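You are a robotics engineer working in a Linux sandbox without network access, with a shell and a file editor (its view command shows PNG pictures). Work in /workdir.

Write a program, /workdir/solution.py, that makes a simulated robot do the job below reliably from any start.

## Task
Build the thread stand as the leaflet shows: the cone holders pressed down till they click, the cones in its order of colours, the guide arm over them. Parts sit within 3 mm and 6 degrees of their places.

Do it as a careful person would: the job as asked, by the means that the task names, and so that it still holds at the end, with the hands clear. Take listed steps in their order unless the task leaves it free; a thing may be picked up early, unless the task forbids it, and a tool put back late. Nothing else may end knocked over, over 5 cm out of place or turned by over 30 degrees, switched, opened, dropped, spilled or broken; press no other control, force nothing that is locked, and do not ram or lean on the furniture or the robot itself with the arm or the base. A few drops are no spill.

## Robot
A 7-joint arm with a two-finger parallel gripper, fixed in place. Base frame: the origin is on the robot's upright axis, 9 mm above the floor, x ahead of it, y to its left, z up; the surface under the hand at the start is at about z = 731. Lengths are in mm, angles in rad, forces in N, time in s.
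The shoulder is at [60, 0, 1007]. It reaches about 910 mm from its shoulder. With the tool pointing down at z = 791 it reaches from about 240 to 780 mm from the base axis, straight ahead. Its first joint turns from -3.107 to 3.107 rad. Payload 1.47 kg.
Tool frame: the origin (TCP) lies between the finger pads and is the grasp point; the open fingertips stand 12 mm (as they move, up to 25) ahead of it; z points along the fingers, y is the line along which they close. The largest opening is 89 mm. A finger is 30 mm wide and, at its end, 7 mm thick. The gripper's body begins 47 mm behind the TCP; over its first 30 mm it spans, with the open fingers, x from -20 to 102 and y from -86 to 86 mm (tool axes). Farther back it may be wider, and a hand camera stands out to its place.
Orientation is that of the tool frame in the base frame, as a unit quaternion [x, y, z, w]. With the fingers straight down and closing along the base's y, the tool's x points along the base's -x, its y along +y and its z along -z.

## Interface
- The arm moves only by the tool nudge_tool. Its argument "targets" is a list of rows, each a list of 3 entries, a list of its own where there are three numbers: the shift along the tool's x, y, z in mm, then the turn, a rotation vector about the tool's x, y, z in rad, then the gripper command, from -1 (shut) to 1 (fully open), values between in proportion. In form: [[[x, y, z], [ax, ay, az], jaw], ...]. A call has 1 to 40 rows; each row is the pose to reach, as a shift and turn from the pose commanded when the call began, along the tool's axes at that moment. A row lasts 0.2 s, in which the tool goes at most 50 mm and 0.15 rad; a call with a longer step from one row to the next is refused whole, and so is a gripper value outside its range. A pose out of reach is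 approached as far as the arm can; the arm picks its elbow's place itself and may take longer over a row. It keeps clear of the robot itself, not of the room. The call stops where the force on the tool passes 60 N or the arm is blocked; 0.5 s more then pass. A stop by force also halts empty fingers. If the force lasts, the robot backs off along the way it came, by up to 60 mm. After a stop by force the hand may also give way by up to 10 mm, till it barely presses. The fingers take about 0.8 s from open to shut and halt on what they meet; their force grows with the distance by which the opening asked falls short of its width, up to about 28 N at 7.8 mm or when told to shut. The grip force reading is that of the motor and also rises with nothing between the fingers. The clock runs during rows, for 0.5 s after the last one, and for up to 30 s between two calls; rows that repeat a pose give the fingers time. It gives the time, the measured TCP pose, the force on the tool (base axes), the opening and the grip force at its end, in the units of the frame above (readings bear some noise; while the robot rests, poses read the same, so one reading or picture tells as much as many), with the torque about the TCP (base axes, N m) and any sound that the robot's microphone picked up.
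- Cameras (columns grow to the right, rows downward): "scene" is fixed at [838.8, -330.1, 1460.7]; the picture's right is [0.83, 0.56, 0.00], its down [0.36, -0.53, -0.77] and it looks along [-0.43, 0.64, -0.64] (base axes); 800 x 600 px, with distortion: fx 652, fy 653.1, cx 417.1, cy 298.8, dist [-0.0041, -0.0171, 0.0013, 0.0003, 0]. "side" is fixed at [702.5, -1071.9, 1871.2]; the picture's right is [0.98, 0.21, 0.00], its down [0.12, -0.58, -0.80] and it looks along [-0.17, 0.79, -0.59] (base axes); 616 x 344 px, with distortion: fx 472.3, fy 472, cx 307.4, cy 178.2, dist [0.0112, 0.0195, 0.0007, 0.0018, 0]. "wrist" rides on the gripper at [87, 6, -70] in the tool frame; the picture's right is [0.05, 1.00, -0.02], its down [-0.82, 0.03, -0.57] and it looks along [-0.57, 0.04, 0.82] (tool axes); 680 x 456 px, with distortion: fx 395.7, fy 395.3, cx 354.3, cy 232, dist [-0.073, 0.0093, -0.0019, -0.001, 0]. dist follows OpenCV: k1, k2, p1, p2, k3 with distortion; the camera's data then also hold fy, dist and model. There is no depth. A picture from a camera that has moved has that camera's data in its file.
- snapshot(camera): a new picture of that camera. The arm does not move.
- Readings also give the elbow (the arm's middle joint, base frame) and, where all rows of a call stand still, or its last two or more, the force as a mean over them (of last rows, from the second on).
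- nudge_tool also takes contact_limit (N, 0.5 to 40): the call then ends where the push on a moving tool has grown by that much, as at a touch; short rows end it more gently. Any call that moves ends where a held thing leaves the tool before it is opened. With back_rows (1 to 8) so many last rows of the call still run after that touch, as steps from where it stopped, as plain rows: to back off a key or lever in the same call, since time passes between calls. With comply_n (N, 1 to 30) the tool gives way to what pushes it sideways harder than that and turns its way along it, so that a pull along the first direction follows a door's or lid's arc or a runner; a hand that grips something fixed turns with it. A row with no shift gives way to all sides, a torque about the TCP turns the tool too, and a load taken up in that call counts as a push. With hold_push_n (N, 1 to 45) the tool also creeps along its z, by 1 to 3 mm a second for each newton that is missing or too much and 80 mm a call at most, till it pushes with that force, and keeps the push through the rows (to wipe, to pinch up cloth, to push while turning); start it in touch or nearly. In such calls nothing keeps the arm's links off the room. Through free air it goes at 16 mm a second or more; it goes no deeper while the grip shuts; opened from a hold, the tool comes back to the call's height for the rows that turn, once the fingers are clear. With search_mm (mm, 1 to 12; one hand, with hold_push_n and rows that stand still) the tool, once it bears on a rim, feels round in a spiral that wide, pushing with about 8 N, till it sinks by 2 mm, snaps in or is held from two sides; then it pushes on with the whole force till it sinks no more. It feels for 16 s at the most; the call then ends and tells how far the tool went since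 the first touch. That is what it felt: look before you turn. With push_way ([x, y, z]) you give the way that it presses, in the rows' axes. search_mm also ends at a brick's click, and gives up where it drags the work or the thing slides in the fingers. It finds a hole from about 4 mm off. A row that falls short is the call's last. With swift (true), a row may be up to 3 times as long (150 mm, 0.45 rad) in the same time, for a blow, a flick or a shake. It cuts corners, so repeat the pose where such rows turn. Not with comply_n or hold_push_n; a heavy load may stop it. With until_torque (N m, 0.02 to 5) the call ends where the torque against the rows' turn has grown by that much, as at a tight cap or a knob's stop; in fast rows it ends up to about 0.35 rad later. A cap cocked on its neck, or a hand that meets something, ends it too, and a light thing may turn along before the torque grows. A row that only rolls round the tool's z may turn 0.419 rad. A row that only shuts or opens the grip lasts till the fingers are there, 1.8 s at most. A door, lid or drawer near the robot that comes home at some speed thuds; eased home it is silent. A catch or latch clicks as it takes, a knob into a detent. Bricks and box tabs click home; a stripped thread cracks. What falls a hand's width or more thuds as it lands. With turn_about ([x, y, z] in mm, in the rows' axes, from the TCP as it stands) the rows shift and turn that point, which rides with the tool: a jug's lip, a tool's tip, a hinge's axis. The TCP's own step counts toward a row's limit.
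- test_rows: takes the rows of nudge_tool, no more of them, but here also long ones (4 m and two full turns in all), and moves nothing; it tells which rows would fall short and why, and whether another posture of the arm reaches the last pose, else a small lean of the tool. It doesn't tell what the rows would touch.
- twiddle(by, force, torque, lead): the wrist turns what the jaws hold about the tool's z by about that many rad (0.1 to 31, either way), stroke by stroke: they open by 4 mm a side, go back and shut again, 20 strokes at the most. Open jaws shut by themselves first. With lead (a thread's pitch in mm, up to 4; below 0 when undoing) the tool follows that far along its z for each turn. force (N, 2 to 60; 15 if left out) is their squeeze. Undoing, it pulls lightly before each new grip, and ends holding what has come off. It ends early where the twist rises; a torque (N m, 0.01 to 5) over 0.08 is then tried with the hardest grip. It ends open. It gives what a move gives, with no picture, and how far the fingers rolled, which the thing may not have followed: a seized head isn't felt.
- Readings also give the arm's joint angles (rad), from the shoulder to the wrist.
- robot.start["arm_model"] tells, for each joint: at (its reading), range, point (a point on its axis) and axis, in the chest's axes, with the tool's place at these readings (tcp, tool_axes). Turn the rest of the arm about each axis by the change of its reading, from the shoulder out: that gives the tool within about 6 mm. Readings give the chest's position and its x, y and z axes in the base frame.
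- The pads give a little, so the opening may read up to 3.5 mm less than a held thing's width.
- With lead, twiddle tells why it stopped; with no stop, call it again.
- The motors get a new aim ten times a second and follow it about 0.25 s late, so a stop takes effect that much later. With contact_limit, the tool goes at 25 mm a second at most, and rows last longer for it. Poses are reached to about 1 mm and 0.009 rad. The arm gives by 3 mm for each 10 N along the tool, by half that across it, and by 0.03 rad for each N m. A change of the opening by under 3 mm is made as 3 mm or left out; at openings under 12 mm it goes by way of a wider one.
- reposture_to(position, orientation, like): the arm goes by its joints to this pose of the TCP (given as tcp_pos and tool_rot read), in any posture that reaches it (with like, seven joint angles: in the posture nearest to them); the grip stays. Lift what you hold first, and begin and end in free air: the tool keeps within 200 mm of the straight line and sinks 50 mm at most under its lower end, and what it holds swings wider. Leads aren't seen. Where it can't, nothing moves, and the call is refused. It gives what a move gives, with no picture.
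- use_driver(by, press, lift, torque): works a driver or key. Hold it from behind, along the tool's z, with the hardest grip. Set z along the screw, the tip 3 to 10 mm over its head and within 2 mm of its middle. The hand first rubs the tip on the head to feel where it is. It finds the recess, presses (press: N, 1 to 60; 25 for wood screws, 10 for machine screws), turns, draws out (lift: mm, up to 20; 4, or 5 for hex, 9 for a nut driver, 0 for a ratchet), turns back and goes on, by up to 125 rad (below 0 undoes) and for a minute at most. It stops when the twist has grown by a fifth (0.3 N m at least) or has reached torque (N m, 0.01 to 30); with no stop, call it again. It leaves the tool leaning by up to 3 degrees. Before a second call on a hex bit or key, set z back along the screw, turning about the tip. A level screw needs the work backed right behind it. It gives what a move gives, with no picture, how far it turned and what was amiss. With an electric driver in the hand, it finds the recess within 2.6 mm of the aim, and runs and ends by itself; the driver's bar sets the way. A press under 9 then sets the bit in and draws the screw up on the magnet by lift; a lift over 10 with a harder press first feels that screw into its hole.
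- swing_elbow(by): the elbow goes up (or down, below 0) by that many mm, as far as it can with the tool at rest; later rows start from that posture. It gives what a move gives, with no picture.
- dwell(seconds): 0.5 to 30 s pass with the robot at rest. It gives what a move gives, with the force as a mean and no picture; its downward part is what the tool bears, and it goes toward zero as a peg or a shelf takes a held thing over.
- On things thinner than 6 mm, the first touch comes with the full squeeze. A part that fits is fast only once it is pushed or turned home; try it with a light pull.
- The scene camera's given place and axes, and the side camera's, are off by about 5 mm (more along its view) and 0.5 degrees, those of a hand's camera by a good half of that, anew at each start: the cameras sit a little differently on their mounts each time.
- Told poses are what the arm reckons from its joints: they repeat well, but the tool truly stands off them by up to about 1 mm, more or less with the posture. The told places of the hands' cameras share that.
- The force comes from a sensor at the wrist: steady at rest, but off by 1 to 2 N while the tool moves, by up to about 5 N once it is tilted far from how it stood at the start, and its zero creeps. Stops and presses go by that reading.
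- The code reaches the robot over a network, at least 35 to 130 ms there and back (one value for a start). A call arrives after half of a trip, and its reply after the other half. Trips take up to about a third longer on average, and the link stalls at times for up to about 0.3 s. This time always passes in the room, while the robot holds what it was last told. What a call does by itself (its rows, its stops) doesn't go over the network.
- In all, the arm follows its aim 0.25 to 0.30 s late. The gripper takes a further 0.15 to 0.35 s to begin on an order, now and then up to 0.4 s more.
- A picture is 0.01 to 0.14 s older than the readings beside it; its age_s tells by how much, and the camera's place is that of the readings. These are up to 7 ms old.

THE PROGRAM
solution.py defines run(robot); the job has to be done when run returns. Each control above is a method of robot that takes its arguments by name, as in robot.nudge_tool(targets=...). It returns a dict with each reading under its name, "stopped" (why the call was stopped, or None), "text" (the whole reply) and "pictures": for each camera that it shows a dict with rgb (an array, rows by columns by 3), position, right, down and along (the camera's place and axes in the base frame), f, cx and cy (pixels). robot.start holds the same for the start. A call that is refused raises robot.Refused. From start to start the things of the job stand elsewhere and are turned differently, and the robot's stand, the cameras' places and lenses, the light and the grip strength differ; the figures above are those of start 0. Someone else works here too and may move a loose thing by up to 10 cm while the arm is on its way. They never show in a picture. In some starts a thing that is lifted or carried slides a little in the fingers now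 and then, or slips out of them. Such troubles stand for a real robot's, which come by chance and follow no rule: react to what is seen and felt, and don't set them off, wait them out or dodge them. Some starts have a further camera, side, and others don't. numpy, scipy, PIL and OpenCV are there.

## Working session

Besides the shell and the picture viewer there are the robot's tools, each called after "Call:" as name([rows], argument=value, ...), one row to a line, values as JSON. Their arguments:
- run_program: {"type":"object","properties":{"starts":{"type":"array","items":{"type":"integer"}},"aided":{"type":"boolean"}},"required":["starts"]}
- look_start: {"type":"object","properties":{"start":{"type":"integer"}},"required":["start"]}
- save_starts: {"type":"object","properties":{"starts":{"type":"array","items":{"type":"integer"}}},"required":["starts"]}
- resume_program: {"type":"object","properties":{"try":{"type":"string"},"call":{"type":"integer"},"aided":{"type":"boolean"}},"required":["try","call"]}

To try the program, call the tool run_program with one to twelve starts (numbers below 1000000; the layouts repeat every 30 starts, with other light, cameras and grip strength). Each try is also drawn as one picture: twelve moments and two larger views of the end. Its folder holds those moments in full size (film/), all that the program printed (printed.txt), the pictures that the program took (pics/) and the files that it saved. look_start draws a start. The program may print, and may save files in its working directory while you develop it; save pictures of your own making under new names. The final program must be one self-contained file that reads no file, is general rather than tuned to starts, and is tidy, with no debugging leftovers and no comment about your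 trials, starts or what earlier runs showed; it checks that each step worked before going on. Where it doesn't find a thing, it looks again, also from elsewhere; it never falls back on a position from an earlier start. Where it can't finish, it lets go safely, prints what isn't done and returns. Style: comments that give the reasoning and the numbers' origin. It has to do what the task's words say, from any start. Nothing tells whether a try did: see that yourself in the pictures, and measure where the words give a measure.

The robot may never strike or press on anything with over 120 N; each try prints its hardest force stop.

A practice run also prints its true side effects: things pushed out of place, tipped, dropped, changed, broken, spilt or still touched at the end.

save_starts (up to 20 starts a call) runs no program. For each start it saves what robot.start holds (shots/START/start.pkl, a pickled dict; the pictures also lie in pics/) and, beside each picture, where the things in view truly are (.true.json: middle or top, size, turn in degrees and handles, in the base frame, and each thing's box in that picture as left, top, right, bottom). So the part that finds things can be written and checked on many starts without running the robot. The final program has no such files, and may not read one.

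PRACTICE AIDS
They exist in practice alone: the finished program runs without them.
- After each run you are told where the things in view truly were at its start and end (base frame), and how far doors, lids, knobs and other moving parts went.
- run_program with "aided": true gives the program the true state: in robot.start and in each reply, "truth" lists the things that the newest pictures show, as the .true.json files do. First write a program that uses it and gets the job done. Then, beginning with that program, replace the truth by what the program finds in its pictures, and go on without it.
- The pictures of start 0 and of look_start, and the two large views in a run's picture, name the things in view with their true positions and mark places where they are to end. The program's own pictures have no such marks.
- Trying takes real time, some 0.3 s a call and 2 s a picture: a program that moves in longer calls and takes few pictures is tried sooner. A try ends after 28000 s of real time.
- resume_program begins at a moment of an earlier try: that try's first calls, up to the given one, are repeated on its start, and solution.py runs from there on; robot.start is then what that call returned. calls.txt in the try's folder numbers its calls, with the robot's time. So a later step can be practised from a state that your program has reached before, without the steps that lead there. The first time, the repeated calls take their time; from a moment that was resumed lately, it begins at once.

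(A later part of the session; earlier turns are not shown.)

Call:
run_program(starts=[36,41,12,19,21,24,29,5])

```text
start 36: the program ran to its end; ended at 527 s after 251 calls; force stops 0; side effects: none; picture: runs/018_start36/film.png
truly, at the start (base frame, mm): spool dish middle [599.0, 192.0, 744.0], turned 78.0 degrees; spool cushion middle [458.0, 397.0, 743.0], turned 49.0 degrees; gold topstitch cone middle [359.0, -62.0, 793.0], turned -130.0 degrees; spool dish middle [364.0, 300.0, 744.0], turned 29.0 degrees; spool cushion middle [261.0, 424.0, 743.0], turned 68.0 degrees; rust topstitch cone middle [390.0, -200.0, 793.0], turned 164.0 degrees; spool dish middle [350.0, 497.0, 744.0], turned -178.0 degrees; spool cushion middle [291.0, 184.0, 743.0], turned -19.0 degrees; navy topstitch cone middle [389.0, -278.0, 793.0], turned 13.0 degrees; square mast middle [499.0, -164.0, 874.0], turned -169.0 degrees; thread guide arm middle [552.0, 411.0, 754.0], turned -92.0 degrees; cone holder middle [598.0, 18.0, 759.0], turned 19.0 degrees; cone holder middle [648.0, -168.0, 759.0], turned 164.0 degrees; cone holder middle [375.0, -403.0, 759.0], turned -159.0 degrees
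truly, at the end (base frame, mm): spool dish middle [464.0, -30.0, 758.0], turned -43.0 degrees; spool cushion middle [464.0, -30.0, 761.0], turned -62.0 degrees; gold topstitch cone middle [450.0, 154.0, 822.0], turned 156.0 degrees; spool dish middle [458.0, 61.0, 758.0], turned -98.0 degrees; spool cushion middle [458.0, 61.0, 761.0], turned -91.0 degrees; rust topstitch cone middle [458.0, 63.0, 821.0], turned 124.0 degrees; spool dish middle [451.0, 153.0, 758.0], turned 39.0 degrees; spool cushion middle [452.0, 154.0, 761.0], turned -155.0 degrees; navy topstitch cone middle [464.0, -29.0, 822.0], turned -34.0 degrees; square mast middle [518.0, 66.0, 880.0], turned 94.0 degrees; thread guide arm middle [485.0, 63.0, 995.0], turned -86.0 degrees; cone holder middle [458.0, 62.0, 788.0], turned -63.0 degrees; cone holder middle [464.0, -30.0, 788.0], turned 80.0 degrees; cone holder middle [451.0, 153.0, 788.0], turned 162.0 degrees; thread stand base middle [480.0, 63.0, 786.0], turned -86.0 degrees; thread stand leaflet middle [784.0, 118.0, 871.0], turned -86.0 degrees
The thread stand is built.

start 41: the program ran to its end; ended at 737 s after 348 calls; force stops 0; side effects: none; picture: runs/018_start41/film.png
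truly, at the start (base frame, mm): spool dish middle [401.0, 33.0, 738.0], turned -69.0 degrees; spool cushion middle [429.0, 234.0, 738.0], turned 88.0 degrees; gold topstitch cone middle [460.0, -463.0, 788.0], turned -147.0 degrees; spool dish middle [410.0, 317.0, 738.0], turned 27.0 degrees; spool cushion middle [412.0, 138.0, 738.0], turned 52.0 degrees; rust topstitch cone middle [739.0, -203.0, 788.0], turned -133.0 degrees; spool dish middle [523.0, 220.0, 738.0], turned -138.0 degrees; spool cushion middle [610.0, 452.0, 738.0], turned -129.0 degrees; navy topstitch cone middle [433.0, -262.0, 788.0], turned 65.0 degrees; square mast middle [544.0, -303.0, 870.0], turned -105.0 degrees; thread guide arm middle [687.0, 157.0, 749.0], turned 101.0 degrees; cone holder middle [405.0, -91.0, 754.0], turned -82.0 degrees; cone holder middle [677.0, -347.0, 754.0], turned -41.0 degrees; cone holder middle [435.0, -378.0, 754.0], turned 160.0 degrees; mast rest middle [545.0, -281.0, 751.0], turned -98.0 degrees; thread stand base middle [551.0, -56.0, 781.0], turned -112.0 degrees
truly, at the end (base frame, mm): spool dish middle [564.0, 39.0, 753.0], turned 168.0 degrees; spool cushion middle [530.0, -47.0, 756.0], turned -92.0 degrees; gold topstitch cone middle [565.0, 40.0, 817.0], turned 148.0 degrees; spool dish middle [496.0, -135.0, 753.0], turned -145.0 degrees; spool cushion middle [564.0, 39.0, 756.0], turned -94.0 degrees; rust topstitch cone middle [531.0, -47.0, 817.0], turned -38.0 degrees; spool dish middle [530.0, -47.0, 753.0], turned 67.0 degrees; spool cushion middle [496.0, -134.0, 756.0], turned 108.0 degrees; navy topstitch cone middle [496.0, -134.0, 817.0], turned 4.0 degrees; square mast middle [588.0, -70.0, 877.0], turned 159.0 degrees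; thread guide arm middle [556.0, -57.0, 993.0], turned -111.0 degrees; cone holder middle [564.0, 39.0, 785.0], turned -134.0 degrees; cone holder middle [496.0, -134.0, 783.0], turned -44.0 degrees; cone holder middle [530.0, -48.0, 783.0], turned 91.0 degrees; thread stand base middle [551.0, -56.0, 781.0], turned -111.0 degrees; mast rest middle [545.0, -281.0, 751.0], turned -98.0 degrees
dish: it slipped out of the fingers
dish: the fingers closed to 0 mm, not on its 62 mm
cushion: it slipped out of the fingers
rust cone: it slipped out of the fingers
The thread stand is built.

start 12: the program ran to its end; ended at 589 s after 283 calls; force stops 0; side effects: none; picture: runs/018_start12/film.png
truly, at the start (base frame, mm): spool dish middle [410.0, 208.0, 744.0], turned -144.0 degrees; spool cushion middle [195.0, 507.0, 743.0], turned 96.0 degrees; gold topstitch cone middle [299.0, 342.0, 790.0], turned -134.0 degrees; spool dish middle [33.0, 706.0, 744.0], turned -87.0 degrees; spool cushion middle [169.0, 703.0, 743.0], turned 49.0 degrees; rust topstitch cone middle [831.0, 213.0, 790.0], turned -84.0 degrees; spool dish middle [137.0, 383.0, 744.0], turned -27.0 degrees; spool cushion middle [60.0, 605.0, 743.0], turned -109.0 degrees; navy topstitch cone middle [691.0, 295.0, 790.0], turned 144.0 degrees; square mast middle [660.0, 171.0, 865.0], turned 95.0 degrees; thread guide arm middle [289.0, 591.0, 753.0], turned -72.0 degrees; cone holder middle [738.0, -18.0, 759.0], turned -38.0 degrees; cone holder middle [651.0, 18.0, 759.0], turned -24.0 degrees; cone holder middle [575.0, 25.0, 759.0], turned -140.0 degrees; thread stand base middle [481.0, 350.0, 783.0], turned -46.0 degrees
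truly, at the end (base frame, mm): spool dish middle [524.0, 274.0, 757.0], turned 108.0 degrees; spool cushion middle [407.0, 397.0, 760.0], turned -44.0 degrees; gold topstitch cone middle [406.0, 398.0, 816.0], turned 120.0 degrees; spool dish middle [407.0, 397.0, 757.0], turned 135.0 degrees; spool cushion middle [466.0, 337.0, 760.0], turned -76.0 degrees; rust topstitch cone middle [466.0, 337.0, 816.0], turned -100.0 degrees; spool dish middle [466.0, 337.0, 757.0], turned -146.0 degrees; spool cushion middle [525.0, 274.0, 760.0], turned 131.0 degrees; navy topstitch cone middle [524.0, 275.0, 816.0], turned 72.0 degrees; square mast middle [506.0, 375.0, 871.0], turned 44.0 degrees; thread guide arm middle [484.0, 354.0, 978.0], turned -46.0 degrees; cone holder middle [466.0, 336.0, 785.0], turned -75.0 degrees; cone holder middle [407.0, 398.0, 785.0], turned -70.0 degrees; cone holder middle [525.0, 274.0, 785.0], turned 156.0 degrees; thread stand base middle [481.0, 351.0, 783.0], turned -46.0 degrees; thread stand leaflet middle [576.0, 669.0, 871.0], turned -46.0 degrees
cushion: the picture doesn't show it in its place
The thread stand is built.

start 19: the program ran to its end; ended at 398 s after 222 calls; force stops 0; side effects: none; picture: runs/018_start19/film.png
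truly, at the start (base frame, mm): spool dish middle [744.0, 176.0, 743.0], turned 154.0 degrees; spool cushion middle [528.0, 449.0, 743.0], turned -158.0 degrees; gold topstitch cone middle [555.0, -350.0, 793.0], turned 67.0 degrees; spool dish middle [554.0, 293.0, 743.0], turned 5.0 degrees; spool cushion middle [442.0, 238.0, 743.0], turned 120.0 degrees; rust topstitch cone middle [782.0, -155.0, 793.0], turned 117.0 degrees; spool dish middle [453.0, 516.0, 743.0], turned -168.0 degrees; spool cushion middle [439.0, 121.0, 743.0], turned 28.0 degrees; navy topstitch cone middle [718.0, -9.0, 793.0], turned -152.0 degrees; square mast middle [654.0, -174.0, 875.0], turned -153.0 degrees; thread guide arm middle [709.0, 479.0, 753.0], turned -161.0 degrees; cone holder middle [746.0, -406.0, 759.0], turned -61.0 degrees; cone holder middle [433.0, -88.0, 759.0], turned -43.0 degrees; cone holder middle [776.0, -268.0, 759.0], turned -81.0 degrees; thread stand base middle [602.0, 69.0, 786.0], turned -93.0 degrees
truly, at the end (base frame, mm): spool dish middle [574.0, -21.0, 758.0], turned 90.0 degrees; spool cushion middle [570.0, 115.0, 768.0], turned -54.0 degrees; gold topstitch cone middle [555.0, -350.0, 793.0], turned 67.0 degrees; spool dish middle [579.0, 72.0, 758.0], turned -124.0 degrees; spool cushion middle [580.0, 71.0, 775.0], turned -2.0 degrees; rust topstitch cone middle [782.0, -155.0, 793.0], turned 117.0 degrees; spool dish middle [586.0, 165.0, 758.0], turned 46.0 degrees; spool cushion middle [586.0, 165.0, 761.0], turned -92.0 degrees; navy topstitch cone middle [718.0, -9.0, 793.0], turned -152.0 degrees; square mast middle [654.0, -174.0, 875.0], turned -153.0 degrees; thread guide arm middle [709.0, 479.0, 753.0], turned -161.0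 degrees; cone holder middle [746.0, -406.0, 759.0], turned -61.0 degrees; cone holder middle [433.0, -88.0, 759.0], turned -43.0 degrees; cone holder middle [776.0, -268.0, 759.0], turned -81.0 degrees; thread stand base middle [602.0, 70.0, 786.0], turned -93.0 degrees
cushion: the picture doesn't show it in its place
cushion: the picture no longer shows the cushion where it was
Stopped: it stays 4 mm above its seat. Not mounted: cushion, cushion, cone holder, cone holder, cone holder, gold cone, rust cone, navy cone, mast, guide arm.

start 21: the program ran to its end; ended at 604 s after 289 calls; force stops 0; side effects: none; picture: runs/018_start21/film.png
truly, at the start (base frame, mm): spool dish middle [352.0, 256.0, 750.0], turned -51.0 degrees; spool cushion middle [444.0, 209.0, 750.0], turned 157.0 degrees; gold topstitch cone middle [799.0, -116.0, 799.0], turned -30.0 degrees; spool dish middle [169.0, 477.0, 750.0], turned -97.0 degrees; spool cushion middle [243.0, 415.0, 750.0], turned -65.0 degrees; rust topstitch cone middle [520.0, 151.0, 799.0], turned 131.0 degrees; spool dish middle [283.0, 355.0, 750.0], turned 89.0 degrees; spool cushion middle [190.0, 645.0, 750.0], turned -153.0 degrees; navy topstitch cone middle [669.0, 16.0, 799.0], turned -142.0 degrees; square mast middle [751.0, 175.0, 879.0], turned 59.0 degrees; thread guide arm middle [359.0, 550.0, 760.0], turned 12.0 degrees; cone holder middle [670.0, -126.0, 766.0], turned 100.0 degrees; cone holder middle [548.0, 6.0, 766.0], turned -73.0 degrees; cone holder middle [853.0, 150.0, 766.0], turned -164.0 degrees
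truly, at the end (base frame, mm): spool dish middle [482.0, 333.0, 764.0], turned -130.0 degrees; spool cushion middle [627.0, 222.0, 768.0], turned 31.0 degrees; gold topstitch cone middle [483.0, 333.0, 827.0], turned -58.0 degrees; spool dish middle [554.0, 278.0, 764.0], turned 149.0 degrees; spool cushion middle [482.0, 334.0, 768.0], turned 176.0 degrees; rust topstitch cone middle [555.0, 278.0, 827.0], turned 75.0 degrees; spool dish middle [626.0, 221.0, 764.0], turned -38.0 degrees; spool cushion middle [555.0, 277.0, 768.0], turned 80.0 degrees; navy topstitch cone middle [626.0, 223.0, 827.0], turned 179.0 degrees; square mast middle [591.0, 325.0, 885.0], turned -38.0 degrees; thread guide arm middle [571.0, 299.0, 999.0], turned -38.0 degrees; cone holder middle [482.0, 333.0, 795.0], turned 86.0 degrees; cone holder middle [554.0, 277.0, 795.0], turned -78.0 degrees; cone holder middle [626.0, 222.0, 794.0], turned 137.0 degrees; thread stand leaflet middle [746.0, 434.0, 877.0], turned -52.0 degrees; thread stand base middle [568.0, 295.0, 792.0], turned -38.0 degrees
The thread stand is built.

start 24: the program ran to its end; ended at 554 s after 269 calls; force stops 0; side effects: none; picture: runs/018_start24/film.png
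truly, at the start (base frame, mm): spool dish middle [525.0, 319.0, 743.0], turned -98.0 degrees; spool cushion middle [414.0, 130.0, 743.0], turned -16.0 degrees; gold topstitch cone middle [703.0, 81.0, 790.0], turned 119.0 degrees; spool dish middle [404.0, 24.0, 743.0], turned -154.0 degrees; spool cushion middle [444.0, 318.0, 743.0], turned 176.0 degrees; rust topstitch cone middle [565.0, -217.0, 790.0], turned 93.0 degrees; spool dish middle [502.0, 525.0, 743.0], turned 93.0 degrees; spool cushion middle [645.0, 243.0, 743.0], turned -137.0 degrees; navy topstitch cone middle [393.0, -118.0, 790.0], turned -122.0 degrees; square mast middle [662.0, -222.0, 866.0], turned 125.0 degrees; thread guide arm middle [678.0, 464.0, 753.0], turned -135.0 degrees; cone holder middle [489.0, -293.0, 758.0], turned 137.0 degrees; cone holder middle [550.0, -485.0, 758.0], turned 159.0 degrees; cone holder middle [346.0, -303.0, 758.0], turned 147.0 degrees
truly, at the end (base frame, mm): spool dish middle [530.0, 17.0, 757.0], turned 138.0 degrees; spool cushion middle [530.0, 103.0, 760.0], turned -143.0 degrees; gold topstitch cone middle [529.0, 102.0, 817.0], turned 22.0 degrees; spool dish middle [530.0, -69.0, 757.0], turned 96.0 degrees; spool cushion middle [529.0, 17.0, 760.0], turned 22.0 degrees; rust topstitch cone middle [530.0, 16.0, 817.0], turned 41.0 degrees; spool dish middle [529.0, 103.0, 757.0], turned -46.0 degrees; spool cushion middle [531.0, -70.0, 760.0], turned 121.0 degrees; navy topstitch cone middle [530.0, -70.0, 817.0], turned 168.0 degrees; square mast middle [587.0, 17.0, 871.0], turned 91.0 degrees; thread guide arm middle [556.0, 16.0, 980.0], turned -89.0 degrees; cone holder middle [531.0, -70.0, 785.0], turned 81.0 degrees; cone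 holder middle [530.0, 16.0, 785.0], turned 113.0 degrees; cone holder middle [529.0, 103.0, 785.0], turned 105.0 degrees; thread stand base middle [551.0, 17.0, 783.0], turned -89.0 degrees
dish: the picture no longer shows the dish where it was
The thread stand is built.

start 29: the program ran to its end; ended at 569 s after 281 calls; force stops 0; side effects: none; picture: runs/018_start29/film.png
truly, at the start (base frame, mm): spool dish middle [202.0, 397.0, 741.0], turned -70.0 degrees; spool cushion middle [245.0, 532.0, 740.0], turned 109.0 degrees; gold topstitch cone middle [795.0, 294.0, 790.0], turned 61.0 degrees; spool dish middle [370.0, 218.0, 741.0], turned -114.0 degrees; spool cushion middle [85.0, 479.0, 740.0], turned -155.0 degrees; rust topstitch cone middle [544.0, 112.0, 790.0], turned -3.0 degrees; spool dish middle [150.0, 605.0, 741.0], turned 126.0 degrees; spool cushion middle [-19.0, 567.0, 740.0], turned -19.0 degrees; navy topstitch cone middle [457.0, 110.0, 790.0], turned -113.0 degrees; square mast middle [670.0, 358.0, 871.0], turned -39.0 degrees; thread guide arm middle [193.0, 707.0, 751.0], turned -49.0 degrees; cone holder middle [316.0, 310.0, 757.0], turned 30.0 degrees; cone holder middle [542.0, 210.0, 757.0], turned 155.0 degrees; cone holder middle [781.0, 126.0, 757.0], turned 151.0 degrees
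truly, at the end (base frame, mm): spool dish middle [342.0, 431.0, 755.0], turned 170.0 degrees; spool cushion middle [403.0, 363.0, 759.0], turned -25.0 degrees; gold topstitch cone middle [342.0, 430.0, 819.0], turned -10.0 degrees; spool dish middle [403.0, 363.0, 755.0], turned 133.0 degrees; spool cushion middle [342.0, 431.0, 759.0], turned 73.0 degrees; rust topstitch cone middle [400.0, 360.0, 819.0], turned -64.0 degrees; spool dish middle [464.0, 294.0, 755.0], turned 22.0 degrees; spool cushion middle [464.0, 294.0, 759.0], turned -171.0 degrees; navy topstitch cone middle [463.0, 293.0, 819.0], turned -178.0 degrees; square mast middle [451.0, 405.0, 877.0], turned -139.0 degrees; thread guide arm middle [432.0, 379.0, 794.0], turned -49.0 degrees; cone holder middle [403.0, 362.0, 785.0], turned -25.0 degrees; cone holder middle [342.0, 431.0, 786.0], turned 38.0 degrees; cone holder middle [463.0, 293.0, 785.0], turned 93.0 degrees; thread stand base middle [419.0, 377.0, 783.0], turned -49.0 degrees; thread stand leaflet middle [493.0, 694.0, 868.0], turned -35.0 degrees
dish: the picture no longer shows the dish where it was
guide arm: the picture doesn't show it in its place
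The thread stand is built.

start 5: the program ran to its end; ended at 609 s after 309 calls; force stops 0; side effects: none; picture: runs/018_start5/film.png
truly, at the start (base frame, mm): spool dish middle [343.0, 76.0, 745.0], turned -10.0 degrees; spool cushion middle [344.0, 281.0, 745.0], turned 11.0 degrees; gold topstitch cone middle [439.0, -572.0, 792.0], turned 173.0 degrees; spool dish middle [534.0, 160.0, 745.0], turned -110.0 degrees; spool cushion middle [510.0, 430.0, 745.0], turned -53.0 degrees; rust topstitch cone middle [296.0, -572.0, 792.0], turned -8.0 degrees; spool dish middle [355.0, -62.0, 745.0], turned -95.0 degrees; spool cushion middle [432.0, 115.0, 745.0], turned -16.0 degrees; navy topstitch cone middle [632.0, -159.0, 792.0], turned 118.0 degrees; square mast middle [537.0, -344.0, 868.0], turned 108.0 degrees; thread guide arm middle [622.0, 170.0, 755.0], turned 83.0 degrees; cone holder middle [329.0, -324.0, 760.0], turned 12.0 degrees; cone holder middle [618.0, -419.0, 760.0], turned -58.0 degrees; cone holder middle [502.0, -432.0, 760.0], turned 123.0 degrees; thread stand base middle [519.0, -90.0, 785.0], turned -95.0 degrees; thread stand leaflet middle [846.0, -7.0, 873.0], turned -89.0 degrees
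truly, at the end (base frame, mm): spool dish middle [498.0, -88.0, 759.0], turned -118.0 degrees; spool cushion middle [497.0, -88.0, 762.0], turned -123.0 degrees; gold topstitch cone middle [505.0, -1.0, 819.0], turned 134.0 degrees; spool dish middle [505.0, -1.0, 759.0], turned 136.0 degrees; spool cushion middle [506.0, -2.0, 762.0], turned 161.0 degrees; rust topstitch cone middle [496.0, -87.0, 819.0], turned -37.0 degrees; spool dish middle [490.0, -175.0, 759.0], turned -135.0 degrees; spool cushion middle [491.0, -175.0, 762.0], turned -125.0 degrees; navy topstitch cone middle [490.0, -174.0, 819.0], turned 39.0 degrees; square mast middle [370.0, -54.0, 860.0], turned 86.0 degrees; thread guide arm middle [622.0, 170.0, 755.0], turned 83.0 degrees; cone holder middle [505.0, -2.0, 787.0], turned -32.0 degrees; cone holder middle [490.0, -174.0, 787.0], turned -27.0 degrees; cone holder middle [498.0, -88.0, 787.0], turned 58.0 degrees
dish: the picture no longer shows the dish where it was
mast: it bears on something instead of sliding on
mast: as it sits in the fingers, the hand has no room to put it down
mast: as it sits in the fingers, the hand has no room to put it down
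mast: as it sits in the fingers, the hand has no room to put it down
mast: as it sits in the fingers, the hand has no room to put it down
mast: as it sits in the fingers, the hand has no room to put it down
mast: as it sits in the fingers, the hand has no room to put it down
mast: as it sits in the fingers, the hand has no room to put it down
mast: as it sits in the fingers, the hand has no room to put it down
mast: as it sits in the fingers, the hand has no room to put it down
Stopped: as it sits in the fingers, the hand has no room to put it down. Not mounted: mast, guide arm.
```

```bash
cd /workdir && wc -l src/*.py && cat src/00_head.py src/10_view.py src/20_shape.py
```

```text
   25 src/00_head.py
  142 src/10_view.py
  189 src/20_shape.py
   89 src/25_fit.py
  179 src/30_parts.py
  208 src/40_arm.py
  233 src/50_bench.py
  181 src/60_scene.py
  169 src/70_plan.py
  410 src/80_job.py
 1825 total
"""Build the thread stand: dishes, cushions, holders, cones, mast, guide arm."""

import contextlib
import copy
import functools
import itertools

import cv2
import numpy as np
from scipy.spatial import cKDTree
from scipy.spatial.transform import Rotation


class Trouble(Exception):
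    """A step did not work; the message says what was seen or felt."""


class Lost(Trouble):
    """The fingers no longer hold their part."""


class Stuck(Exception):
    """A step that trying again won't mend."""


# ---------------------------------------------------------------- geometry

UP = np.array([0.0, 0.0, 1.0])


def turn(vector):
    return Rotation.from_rotvec(vector).as_matrix()


def turn_of(matrix):
    return Rotation.from_matrix(matrix).as_rotvec()


def about_z(angle):
    return turn([0.0, 0.0, angle])


def wrap(angle, period=2 * np.pi):
    return (angle + period / 2) % period - period / 2


def norm(v):
    return np.linalg.norm(v, axis=-1)


def unit(v):
    return v / np.maximum(norm(v), 1e-9)[..., None]


def level(angle):
    return np.array([np.cos(angle), np.sin(angle), 0.0])


def bearing(v):
    return np.arctan2(v[1], v[0])


def shortest_turn(a, b):
    """The least rotation that takes the unit vector a to b."""
    return turn(unit(np.cross(a, b)) * np.arccos(np.clip(a @ b, -1, 1)))


def lattice(*ranges):
    """All combinations of the values in the ranges, one to a row."""
    return np.array(list(itertools.product(*ranges)), float)


def span(limit, step):
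    return step * np.arange(-round(limit / step), round(limit / step) + 1)


class Pose:
    """A place p and axes R; pose @ pose chains two, pose(points) maps points."""

    def __init__(self, p=(0, 0, 0), R=None):
        self.p = np.array(p, float)
        self.R = np.eye(3) if R is None else np.array(R, float)

    def __matmul__(self, other):
        return Pose(self(other.p), self.R @ other.R)

    def __call__(self, points):
        return np.asarray(points, float) @ self.R.T + self.p

    def inverse(self):
        return Pose(-self.p @ self.R, self.R.T)

    def shifted(self, by):
        return Pose(self.p + by, self.R)

    def at_height(self, z):
        return Pose([self.p[0], self.p[1], z], self.R)

    @property
    def yaw(self):
        return bearing(self.R[:, 0])

    @property
    def tilt(self):
        return np.arccos(np.clip(self.R[2, 2], -1, 1))


# ---------------------------------------------------------------- pictures

def told_pose(picture):
    axes = np.column_stack([picture[k] for k in ("right", "down", "along")])
    return Pose(picture["position"], turn(turn_of(axes)))


class View:
    """A picture of the wrist camera, with the camera's place."""

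    def __init__(self, picture, tool, opening, mount):
        self.rgb, self.tool, self.opening = picture["rgb"], tool, opening
        self.size = np.array(self.rgb.shape[1::-1])
        self.focal = np.array([picture["f"], picture.get("fy", picture["f"])])
        self.centre = np.array([picture["cx"], picture["cy"]])
        self.dist = np.array(picture.get("dist", np.zeros(5)), float)
        self.told = told_pose(picture)
        self.remount(mount)
        # The square root evens out the contrast of edges on dark and on bright parts.
        self.tone = cv2.GaussianBlur(np.sqrt(self.rgb.astype(np.float32) + 4), (0, 0), 0.7)

    def remount(self, mount):
        """Correct the told place by the camera's shift and turn on its bracket."""
        self.camera = self.told @ Pose(mount[:3], turn(mount[3:6]))

    def project(self, points):
        c = (np.asarray(points, float) - self.camera.p) @ self.camera.R
        # Clipped because the distortion polynomial folds back far outside the picture.
        xy = np.clip(c[..., :2] / np.maximum(c[..., 2:], 1.0), -1.4, 1.4)
        x, y = xy[..., 0], xy[..., 1]
        k1, k2, p1, p2, k3 = self.dist
        r = x * x + y * y
        g = 1 + r * (k1 + r * (k2 + r * k3))
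        bent = np.stack([x * g + 2 * p1 * x * y + p2 * (r + 2 * x * x),
                         y * g + 2 * p2 * x * y + p1 * (r + 2 * y * y)], -1)
        return bent * self.focal + self.centre

    def rays(self, pixels):
        """Lines of sight in the camera's own axes."""
        flat = ((np.asarray(pixels, float) - self.centre) / self.focal).reshape(-1, 1, 2)
        xy = cv2.undistortPoints(flat, np.eye(3), self.dist).reshape(-1, 2)
        return np.column_stack([xy, np.ones(len(xy))])

    def hit(self, rays, z):
        """Where these lines of sight reach the height z."""
        way = rays @ self.camera.R.T
        return self.camera.p + way * ((z - self.camera.p[2]) / np.minimum(way[:, 2:], -1e-3))

    def inside(self, pixels, margin=3):
        return np.all((pixels > margin) & (pixels < self.size - 1 - margin), axis=-1)


def sample(image, pixels):
    """The image's values at an array of pixels of any shape; 0 outside the picture."""
    flat = pixels.reshape(-1, 2).astype(np.float32)
    grid = np.pad(flat, ((0, 1024 - len(flat) % 1024), (0, 0))).reshape(-1, 1024, 2)
    values = cv2.remap(image, grid, None, cv2.INTER_LINEAR).reshape((-1,) + image.shape[2:])
    return values[:len(flat)].reshape(pixels.shape[:-1] + image.shape[2:])


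# ---------------------------------------------------------------- shapes and their fit to pictures

class Shape:
    """A part as convex solids, which hide things, and the edges that it shows."""

    def __init__(self):
        self.solids = []       # each a list of planes (nx, ny, nz, d); inside is n.x < d
        self.corners = []      # the vertices of each solid
        self.flanks = []       # round solids, whose outline depends on the viewpoint
        self.edges = np.zeros((0, 6))   # point and tangent
        self.skin = []         # points all over each solid, for keeping clear of it

    def line(self, a, b, count=None):
        a, b = np.array(a, float), np.array(b, float)
        count = count or int(np.clip(norm(b - a) / 4, 8, 64))
        points = a + (np.arange(count)[:, None] + 0.5) / count * (b - a)
        self.edges = np.vstack([self.edges, np.hstack([points, np.tile(unit(b - a), (count, 1))])])
        return self

    def ring(self, r, z, x=0.0, y=0.0, count=None):
        a = np.linspace(0, 2 * np.pi, count or int(np.clip(4 * r, 12, 48)), endpoint=False)
        rows = np.column_stack([x + r * np.cos(a), y + r * np.sin(a), z + 0 * a,
                                -np.sin(a), np.cos(a), 0 * a])
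        self.edges = np.vstack([self.edges, rows])
        return self

    def frame(self, x0, x1, y0, y1, z, count=None):
        loop = [(x0, y0, z), (x1, y0, z), (x1, y1, z), (x0, y1, z)]
        for i in range(4):
            self.line(loop[i - 1], loop[i], count)
        return self

    def box(self, x0, x1, y0, y1, z0, z1, count=None):
        self.solids.append(np.column_stack([np.vstack([np.eye(3), -np.eye(3)]),
                                            [x1, y1, z1, -x0, -y0, -z0]]))
        self.corners.append(np.array(list(itertools.product((x0, x1), (y0, y1), (z0, z1)))))
        grid = lattice(*(np.linspace(a, b, int(np.clip((b - a) / 6, 2, 30)))
                         for a, b in ((x0, x1), (y0, y1), (z0, z1))))
        self.skin.append(grid[np.any((grid == [x0, y0, z0]) | (grid == [x1, y1, z1]), axis=1)])
        for x, y in itertools.product((x0, x1), (y0, y1)):
            self.line((x, y, z0), (x, y, z1), count)
        return self.frame(x0, x1, y0, y1, z1, count)

    def cone(self, r0, z0, r1, z1, x=0.0, y=0.0):
        out = np.array([level(a) for a in np.linspace(0, 2 * np.pi, 24, endpoint=False)])
        low, high = [x, y, z0] + r0 * out, [x, y, z1] + r1 * out
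        normals = unit(out * (z1 - z0) + UP * (r0 - r1))
        sides = np.column_stack([normals, np.sum(normals * low, axis=1)])
        self.solids.append(np.vstack([sides, [0, 0, 1, z1], [0, 0, -1, -z0]]))
        self.corners.append(np.vstack([low, high]))
        self.skin.append(np.vstack(np.linspace(low, high, int(2 + (z1 - z0) / 10))))
        if z1 - z0 > 15:
            self.flanks.append((x, y, r0, z0, r1, z1))
        return self

    def joined(self, other, at):
        """This shape with the other standing at that point."""
        both = copy.copy(self)
        both.edges = np.vstack([self.edges, other.edges + [*at, 0, 0, 0]])
        both.solids = self.solids + [planes + np.outer(planes[:, :3] @ at, [0, 0, 0, 1])
                                     for planes in other.solids]
        return both

    def outline(self, eye):
        """All edges, with the lines along which sight from eye grazes the round solids."""
        rows = [self.edges]
        for x, y, r0, z0, r1, z1 in self.flanks:
            to_eye = eye - [x, y, z0]
            ratio = (r0 + (r1 - r0) * to_eye[2] / (z1 - z0)) / max(norm(to_eye[:2]), 1e-6)
            for side in (-1, 1) if abs(ratio) < 0.95 else ():
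                out = level(bearing(to_eye) + side * np.arccos(ratio))
                rows.append(Shape().line([x, y, z0] + r0 * out, [x, y, z1] + r1 * out, 14).edges)
        return np.vstack(rows)

    def hides(self, points, eye, grow=-0.4):
        """Which points lie behind the shape. Shrunk a little, it spares its own front edges."""
        hidden = np.zeros(len(points), bool)
        for planes in self.solids:
            gap = planes[:, 3] + grow - points @ planes[:, :3].T
            rate = (eye - points) @ planes[:, :3].T
            when = gap / np.where(np.abs(rate) < 1e-9, 1e-9, rate)
            enter = np.where(rate <= -1e-9, when, 0).max(axis=1)
            leave = np.where(rate > -1e-9, when, 1).min(axis=1)
            hidden |= enter < leave
        return hidden

    def distance(self, points):
        """A lower bound of each point's distance from the shape."""
        return np.min([(points @ s[:, :3].T - s[:, 3]).max(axis=1) for s in self.solids], axis=0)


class Body:
    """A shape at a pose, in a size of its own."""

    def __init__(self, kind, pose, scale=1.0, shape=None):
        self.kind, self.pose, self.scale = kind, pose, scale
        self.shape = shape or SHAPES[kind]

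    def moved(self, pose):
        return Body(self.kind, pose, self.scale, self.shape)

    def world(self, points):
        return self.pose(np.asarray(points, float) * self.scale)

    def own(self, points):
        return self.pose.inverse()(points) / self.scale

    def hides(self, points, eye, grow):
        return self.shape.hides(self.own(points), self.own(eye), grow)

    def distance(self, points):
        return self.shape.distance(self.own(points)) * self.scale

    def corners(self):
        return self.world(np.vstack(self.shape.corners))

    def middle(self):
        own = np.vstack(self.shape.corners)
        return self.world((own.min(axis=0) + own.max(axis=0)) / 2)

    def edges_in(self, view, others=()):
        """The edge points (own frame) that this picture can show."""
        eye = self.own(view.camera.p)
        edges = self.shape.outline(eye)
        edges = edges[view.inside(view.project(self.world(edges[:, :3])), 5)]
        edges = edges[~self.shape.hides(edges[:, :3], eye)]
        for other in [fingers(view.tool, view.opening), *others]:
            edges = edges[~other.hides(self.world(edges[:, :3]), view.camera.p, 1.0)]
        return edges

    def trace(self, view, edges):
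        """The pixels of these edge points and the edges' directions in the picture."""
        pixels = view.project(self.world(edges[:, :3]))
        return pixels, unit(view.project(self.world(edges[:, :3] + 0.1 * edges[:, 3:])) - pixels)

    def silhouette(self, view):
        mask = np.zeros(view.rgb.shape[:2], np.uint8)
        for corners in self.shape.corners:
            hull = cv2.convexHull(np.round(8 * view.project(self.world(corners))).astype(np.int32))
            cv2.fillConvexPoly(mask, hull, 1, shift=3)
        return mask


def tip_ahead(opening):
    """How far the fingertips stand ahead of the TCP. They swing on links 55 mm long, which
    gives the stated 12 mm when open and 25 mm at the most."""
    return np.sqrt(55.0 ** 2 - (opening / 2 - 9) ** 2) - 30.0


@functools.lru_cache(maxsize=None)
def finger_shape(opening):
    half, tip, shape = opening / 2, tip_ahead(opening), Shape()
    for thick, z0, z1 in ((8, tip - 12, tip), (14, tip - 38, tip - 12), (33, tip - 68, tip - 38)):
        shape.box(-15.5, 15.5, half, half + thick, z0, z1)
        shape.box(-15.5, 15.5, -half - thick, -half, z0, z1)
    return shape


def fingers(tool, opening):
    return Body("fingers", tool, shape=finger_shape(round(opening)))


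def contrast_across(view, pixels, along, reach):
    """Edge strength at half-pixel steps across each edge, averaged over 5 px along it."""
    across = along[:, ::-1] * [1, -1]
    steps = np.arange(-reach - 1, reach + 1.01, 0.5)
    grid = (pixels[:, None, None] + steps[:, None, None] * across[:, None, None]
            + np.array([-2.0, 0.0, 2.0])[:, None] * along[:, None, None])
    profile = sample(view.tone, np.clip(grid, 0, view.size - 1)).mean(axis=2)
    return steps[1:-1], across, norm(profile[:, 2:] - profile[:, :-2])


def match_edges(body, view, others, reach):
    """For each visible edge point: the nearest clear edge of the picture, and its weight."""
    edges = body.edges_in(view, others)
    if len(edges) == 0:
        return edges, np.zeros((0, 2)), np.zeros((0, 2)), np.zeros(0)
    pixels, along = body.trace(view, edges)
    steps, across, strength = contrast_across(view, pixels, along, reach)
    a, b, c = strength[:, :-2], strength[:, 1:-1], strength[:, 2:]
    merit = (b >= a) * (b > c) * b / (b + 0.6) * np.exp(-0.5 * (steps[1:-1] / (0.8 * reach)) ** 2)
    best = merit.argmax(axis=1)
    a, b, c, merit = (v[np.arange(len(best)), best] for v in (a, b, c, merit))
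    offset = steps[1:-1][best] + np.clip(0.25 * (a - c) / np.minimum(a + c - 2 * b, -1e-6), -1, 1)
    # Grain alone gives a strength of about 0.1; from 0.5 on an edge counts fully.
    weight = (merit > 0) * np.clip((b - 0.12) / 0.38, 0, 1)
    return edges, pixels + offset[:, None] * across, across, weight
```

```bash
cd /workdir && cat src/25_fit.py src/30_parts.py
```

```text
def varied(body, step, axes):
    """The body shifted by step[:3], turned by step[3:6] (both in these axes), grown by step[6]."""
    pose = Pose(body.pose.p + axes @ step[:3], turn(axes @ step[3:6]) @ body.pose.R)
    return Body(body.kind, pose, body.scale + step[6], body.shape)


def refine(body, views, slack, others=(), axes=np.eye(3), reaches=(5, 3, 2, 2),
           mount=None, guides=None):
    """Least-squares fit of the body's edges to the pictures' edges.

    slack is how far each entry of the step in varied() may be off, 0 for what is known. Six
    more entries free the camera's mount, which is then corrected in place. guides, one body for
    each picture, tell where to look for the edges in the first round.
    """
    slack = np.array(slack, float)
    free, step = np.flatnonzero(slack), np.zeros(len(slack))
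    if mount is not None:
        step[7:] = mount

    def misses(step, matches):
        trial = varied(body, step, axes)
        for view in views if mount is not None else ():
            view.remount(step[7:])
        return np.concatenate([np.sum((view.project(trial.world(edges[:, :3])) - seen) * across, 1)
                               for view, (edges, seen, across, _) in zip(views, matches)])

    for reach in reaches:
        matches = [match_edges(guide, view, others, reach) for view, guide
                   in zip(views, guides or [varied(body, step, axes)] * len(views))]
        outlier, guides = 10 if guides else reach / 3, None
        strength = np.concatenate([m[3] for m in matches])
        for _ in range(3):
            miss = misses(step, matches)
            slopes = np.column_stack([misses(step + 1e-3 * slack * (np.arange(len(step)) == i),
                                             matches) - miss for i in free]) / 1e-3
            # Neighbouring points err together, so each counts as good to 2 px only.
            weighted = slopes.T * strength / (1 + (miss / outlier) ** 2) / 4
            step[free] -= slack[free] * np.linalg.solve(
                weighted @ slopes + np.eye(len(free)), weighted @ miss + step[free] / slack[free])
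        misses(step, matches)
    if mount is not None:
        mount[:] = step[7:]
    return varied(body, step, axes)


def support(body, views, others=()):
    """The share of the body's visible edges that the pictures show within about a pixel."""
    votes = [np.zeros(3)]
    for view in views:
        edges, seen, _, weight = match_edges(body, view, others, 2.5)
        miss = norm(view.project(body.world(edges[:, :3])) - seen)
        votes.append(weight * np.exp(-0.5 * miss ** 2))
    return np.concatenate(votes).mean()


def best_of(trials, views, others=()):
    return max(trials, key=lambda body: support(body, views, others))


def in_the_way(body, views, others):
    """Those of the others that may hide the body, or would if it stood 20 mm off."""
    points = body.world(np.vstack(body.shape.skin))[::3]
    return [o for o in others if any(o.hides(points, v.camera.p, 20.0).any() for v in views)]


def scan(body, views, turns, shifts, others=(), pivot=None, blur=1.5, keep=4):
    """Try every turn with every shift; the few bodies whose edges lie best on the pictures'."""
    pivot = body.pose.p if pivot is None else pivot
    turned = [body.moved(Pose(pivot + R @ (body.pose.p - pivot), R @ body.pose.R)) for R in turns]
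    score = np.zeros((len(turns), len(shifts)))
    for view in views:
        soft = cv2.GaussianBlur(view.tone, (0, 0), blur)
        slope_y, slope_x = np.gradient(soft, axis=(0, 1))
        for i, trial in enumerate(turned):
            edges = trial.edges_in(view, others)
            if len(edges):
                along = trial.trace(view, edges)[1]
                pixels = view.project(trial.world(edges[:, :3]) + shifts[:, None])
                edge = blur * norm(sample(slope_x, pixels) * along[:, 1:]
                                   - sample(slope_y, pixels) * along[:, :1])
                score[i] += (edge / (edge + 0.3)).mean(axis=1)
    best = []
    for _ in range(keep):
        i, j = np.unravel_index(score.argmax(), score.shape)
        best.append(turned[i].moved(turned[i].pose.shifted(shifts[j])))
        score[max(i - 1, 0):i + 2, norm(shifts - shifts[j]) < 2.5] = 0
    return best


# ---------------------------------------------------------------- the parts
# Measured from close pictures, in mm, for a base 260 mm long. A set differs from these by one
# common factor, which is measured on its base. A part's origin is under its hole, on its foot.

PLATE_TOP, PIN_TOP, PIN_PITCH = 11.6, 90.5, 86.7
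SOCKET_Y, SOCKET_TOP = 59.7, 50.1       # the socket stands behind the middle pin
DISH_FLOOR = 4.3
REST_HALF, REST_FLOOR, REST_TOP = 38.5, 7.6, 34.7
CONES = ("gold", "rust", "navy")
HEIGHT = {"dish": 10.5, "cushion": 9.6, "holder": 40.4, "mast": 241.0, "guide": 29.8,
          **dict.fromkeys(CONES, 104.0)}
COUNT = {"dish": 3, "cushion": 3, "holder": 3, "gold": 1, "rust": 1, "navy": 1,
         "guide": 1, "rest": 1, "mast": 1}
NAME = {"dish": "dish", "cushion": "cushion", "holder": "cone holder", "mast": "mast",
        "rest": "mast's rest", "guide": "guide arm", **{c: c + " cone" for c in CONES}}
# The height of each part's foot over the bench when it is in its place.
SEAT = {"dish": 13.3, "cushion": 17.6, "holder": 27.3, "mast": 12.0, **dict.fromkeys(CONES, 27.0)}
CAP_DEPTH = 24.0                        # how far the mast goes into the guide arm's cap
PAGE_WIDTH, PAGE_HEIGHT, PAGE_SLOPE = 420.0, 306.0, np.radians(60.0)   # the same for all sets


def make_shapes():
    base = Shape().box(-130, 130, -41.4, 83.7, 0, PLATE_TOP)
    base.box(-13.6, 13.6, SOCKET_Y - 13.6, SOCKET_Y + 13.6, PLATE_TOP, SOCKET_TOP, 8)
    base.frame(-6.8, 6.8, SOCKET_Y - 6.8, SOCKET_Y + 6.8, SOCKET_TOP - 0.3, 8)
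    guide = Shape().box(-11.5, 11.5, -11.5, 11.5, 0, HEIGHT["guide"])
    guide.box(-98.2, 98.2, -SOCKET_Y - 9.6, -SOCKET_Y + 9.6, 0, 5.8)
    guide.box(-5.8, 5.8, -SOCKET_Y + 9.6, -11.5, 0, 5.8)
    for x in (-PIN_PITCH, 0, PIN_PITCH):
        base.cone(3.7, PLATE_TOP, 3.7, PIN_TOP - 0.1, x).ring(1.9, PIN_TOP, x)
        guide.ring(5.9, 7.2, x, -SOCKET_Y)
    cone = Shape().cone(21, 0, 27, 11).cone(27, 11, 19.3, 95.2).cone(13.3, 95.2, 12.6, 104)
    cone.ring(27, 11).ring(19.3, 95.2).ring(12.6, 104).ring(9.8, 104)
    dish = Shape().cone(28.7, 0, 28.7, 10.5).ring(28.7, 0).ring(28.7, 10.5).ring(26, 10.5)
    dish.ring(4.3, 0).ring(4.3, DISH_FLOOR)
    dish.solids = Shape().cone(28.7, 0, 28.7, DISH_FLOOR).solids    # one can look into it
    return {
        "dish": dish, "base": base, "guide": guide, **dict.fromkeys(CONES, cone),
        "cushion": Shape().cone(24.9, 0, 24.9, 9.6).ring(24.9, 0).ring(24.9, 9.6).ring(4.4, 9.6),
        "holder": Shape().cone(19.3, 0, 15, 40.4).ring(19.3, 0).ring(15, 40.4).ring(4.1, 40.4),
        "mast": Shape().box(-6.6, 6.6, -6.6, 6.6, 0, 241, 16),
        "rest": Shape().box(-REST_HALF, REST_HALF, -REST_HALF, REST_HALF, 0, REST_FLOOR)
                       .box(-13, 13, -13, 13, REST_FLOOR, REST_TOP, 1),
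        "leaflet": Shape().box(-PAGE_WIDTH / 2, PAGE_WIDTH / 2, 0, PAGE_HEIGHT, -2, 0),
    }


def squashed(shape, share):
    """The shape as it looks when the fingers have squeezed it to this share of its width."""
    narrow = copy.copy(shape)
    narrow.edges = shape.edges * [1, share, 1, 1, share, 1]
    narrow.solids = [planes / [1, share, 1, 1] for planes in shape.solids]
    narrow.corners = [corners * [1, share, 1] for corners in shape.corners]
    return narrow


SHAPES = make_shapes()
PAINT = {"dish": "black", "rest": "black", "cushion": "teal", "holder": "white", "base": "slate",
         "gold": "gold", "rust": "red", "guide": "red", "navy": "navy"}
SYMMETRY = {"base": np.pi, "guide": 2 * np.pi, "rest": np.pi / 2, "mast": np.pi / 2}


# ---------------------------------------------------------------- finding parts by their colour

def ramp(value, low, high):
    return np.clip((value - low) / (high - low), 0, 1)


def tints(view):
    """Per pixel the logarithms of red/green, of blue/green and of green."""
    logs = np.log(cv2.GaussianBlur(view.rgb.astype(np.float32), (0, 0), 1.2) + 6)
    return np.dstack([logs[..., 0] - logs[..., 1], logs[..., 2] - logs[..., 1], logs[..., 1]])


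def bench_tint(views, middle):
    """The commonest tint round the middle of the work, which is that of the bench top."""
    points = middle + lattice(span(300, 6), span(300, 6), [0])
    values = []
    for view in views:
        pixels = view.project(points)
        values.append(sample(tints(view), pixels[view.inside(pixels)])[:, :2])
    values = np.vstack(values)
    # The top is greener than the floor and the leaflet, so the search begins on the green side.
    tint = np.median(values[values.sum(axis=1) < np.median(values.sum(axis=1))], axis=0)
    for _ in range(5):
        tint = np.median(values[norm(values - tint) < 0.05], axis=0)
    return tint


def paints(view, tint):
    """For each paint a map, 0 to 1, of where it shows.

    All is relative to the bench top, which takes out the light and the camera's cast. The
    limits lie between the paints' measured ranges.
    """
    values = tints(view)
    off = norm(values[..., :2] - tint)
    bench = np.median(values[(off < max(0.04, np.percentile(off, 3)))], axis=0)
    red, blue, light = np.moveaxis(values - bench, 2, 0)
    cool = blue - red
    warm = ramp(-cool, 0.45, 0.85)
    yellow = ramp((1 - np.exp(blue)) / np.maximum(np.exp(red) - np.exp(blue), 0.05), 0.40, 0.50)
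    teal = ramp(-red - 2 * blue, 0.0, 0.12) * ramp(-red, 0.07, 0.16)
    navy = ramp(cool, 0.28, 0.45) * ramp(-light, 0.45, 0.85) * (1 - teal)
    # White is less green than the bench; its lit side is lighter, its shaded side yellower.
    white = ramp(red + 0.12 * np.maximum(light, 0) - 0.3 * np.minimum(blue, 0), 0.025, 0.055)
    white *= ramp(light, -0.9, -0.5) * ramp(cool, -0.5, -0.3) * ramp(-cool, -0.14, -0.06)
    maps = {
        "black": ramp(-light, 0.35, 0.75) * ramp(-cool, -0.20, -0.10) * ramp(cool, -0.6, -0.35),
        "slate": ramp(cool, 0.07, 0.16) * ramp(-light, -0.1, 0.1) * (1 - teal) * (1 - navy / 2),
        "teal": teal, "navy": navy, "gold": warm * yellow, "red": warm * (1 - yellow),
        "white": white, "bench": 1 - ramp(off, 0.035, 0.07),
    }
    return {name: value.astype(np.float32) for name, value in maps.items()}


def slide_onto(body, view, paint, pad):
    """Slide the body over the bench to where its silhouette is fullest of its paint and the
    band round it emptiest. paint is the map padded by pad px. Gives (score, body)."""
    pixels = view.project(body.corners())
    reach = int(np.clip(0.35 * np.ptp(pixels, axis=0).max(), 8, 60))
    band = max(3, reach // 5)
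    low = np.floor(pixels.min(axis=0)).astype(int) - band - 1
    high = np.ceil(pixels.max(axis=0)).astype(int) + band + 1
    if np.any(low - reach < -pad) or np.any(high + reach > view.size + pad):
        return 0.0, body
    layers = []
    for corners in body.shape.corners:
        hull = cv2.convexHull((8 * (view.project(body.world(corners)) - low)).astype(np.int32))
        layers.append(cv2.fillConvexPoly(np.zeros((high - low)[::-1], np.uint8), hull, 1, shift=3))
    inner = np.max(layers, axis=0)
    outer = cv2.dilate(inner, cv2.getStructuringElement(cv2.MORPH_ELLIPSE, (2 * band + 1,) * 2))
    outer -= inner
    if body.kind in CONES:
        inner -= layers[-1]     # the tube's end has another colour than the thread
    template = (inner / max(inner.sum(), 1) - 0.8 * outer / outer.sum()).astype(np.float32)
    (x0, y0), (x1, y1) = low - reach + pad, high + reach + pad
    _, score, _, at = cv2.minMaxLoc(cv2.matchTemplate(paint[y0:y1, x0:x1], template, cv2.TM_CCORR))
    middle = body.middle()
    there = view.hit(view.rays(view.project(middle) + np.array(at) - reach), middle[2])[0]
    return score, body.moved(body.pose.shifted(there - middle))


def spot(view, model, yaws, wanted, others=()):
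    """Where the picture may show this model, turned by any of the yaws: [(score, body)].

    wanted(point) limits the search. The model's pose gives its height and how it lies.
    """
    pad, paint = 400, view.paint[PAINT[model.kind]].copy()
    # What is hidden or outside the picture speaks neither for a part nor against it.
    hidden = cv2.dilate(np.max([b.silhouette(view) for b in
                                [fingers(view.tool, view.opening), *others]], axis=0),
                        np.ones((9, 9))) > 0
    paint[hidden] = 0
    height = model.middle()[2]
    girth = {"guide": 25, "base": 150}.get(model.kind, 40)
    sigma = 0.25 * girth * view.focal[0] / max(view.camera.p[2] - height, 100)
    soft = cv2.GaussianBlur(cv2.resize(paint, None, fx=0.25, fy=0.25, interpolation=cv2.INTER_AREA),
                            (0, 0), sigma / 4)
    peaks = (soft >= cv2.dilate(soft, np.ones((2 * int(sigma / 4) + 3,) * 2))) & (soft > 0.3)
    seeds = np.argwhere(peaks)[np.argsort(-soft[peaks])][:, ::-1] * 4 + 1.5
    paint[hidden] = 0.4
    paint = np.pad(paint, pad, constant_values=0.4)
    found = []
    for seed in view.hit(view.rays(seeds), height) if len(seeds) else ():
        if not wanted(seed) or any(s > 0.6 and b.distance(seed[None])[0] < 15 for s, b in found):
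            continue
        trials = []
        for yaw in yaws:
            body = model.moved(Pose(model.pose.p, about_z(yaw) @ model.pose.R))
            trials.append(slide_onto(body.moved(body.pose.shifted(seed - body.middle())),
                                     view, paint, pad))
        # A second slide, now that the silhouette is drawn from the right viewpoint.
        trials = sorted(trials, key=lambda t: -t[0])[:4]
        found.append(max((slide_onto(b, view, paint, pad) for _, b in trials), key=lambda t: t[0]))
    return sorted([(s, b) for s, b in found if s > 0.35 and wanted(b.middle())],
                  key=lambda t: -t[0])
```

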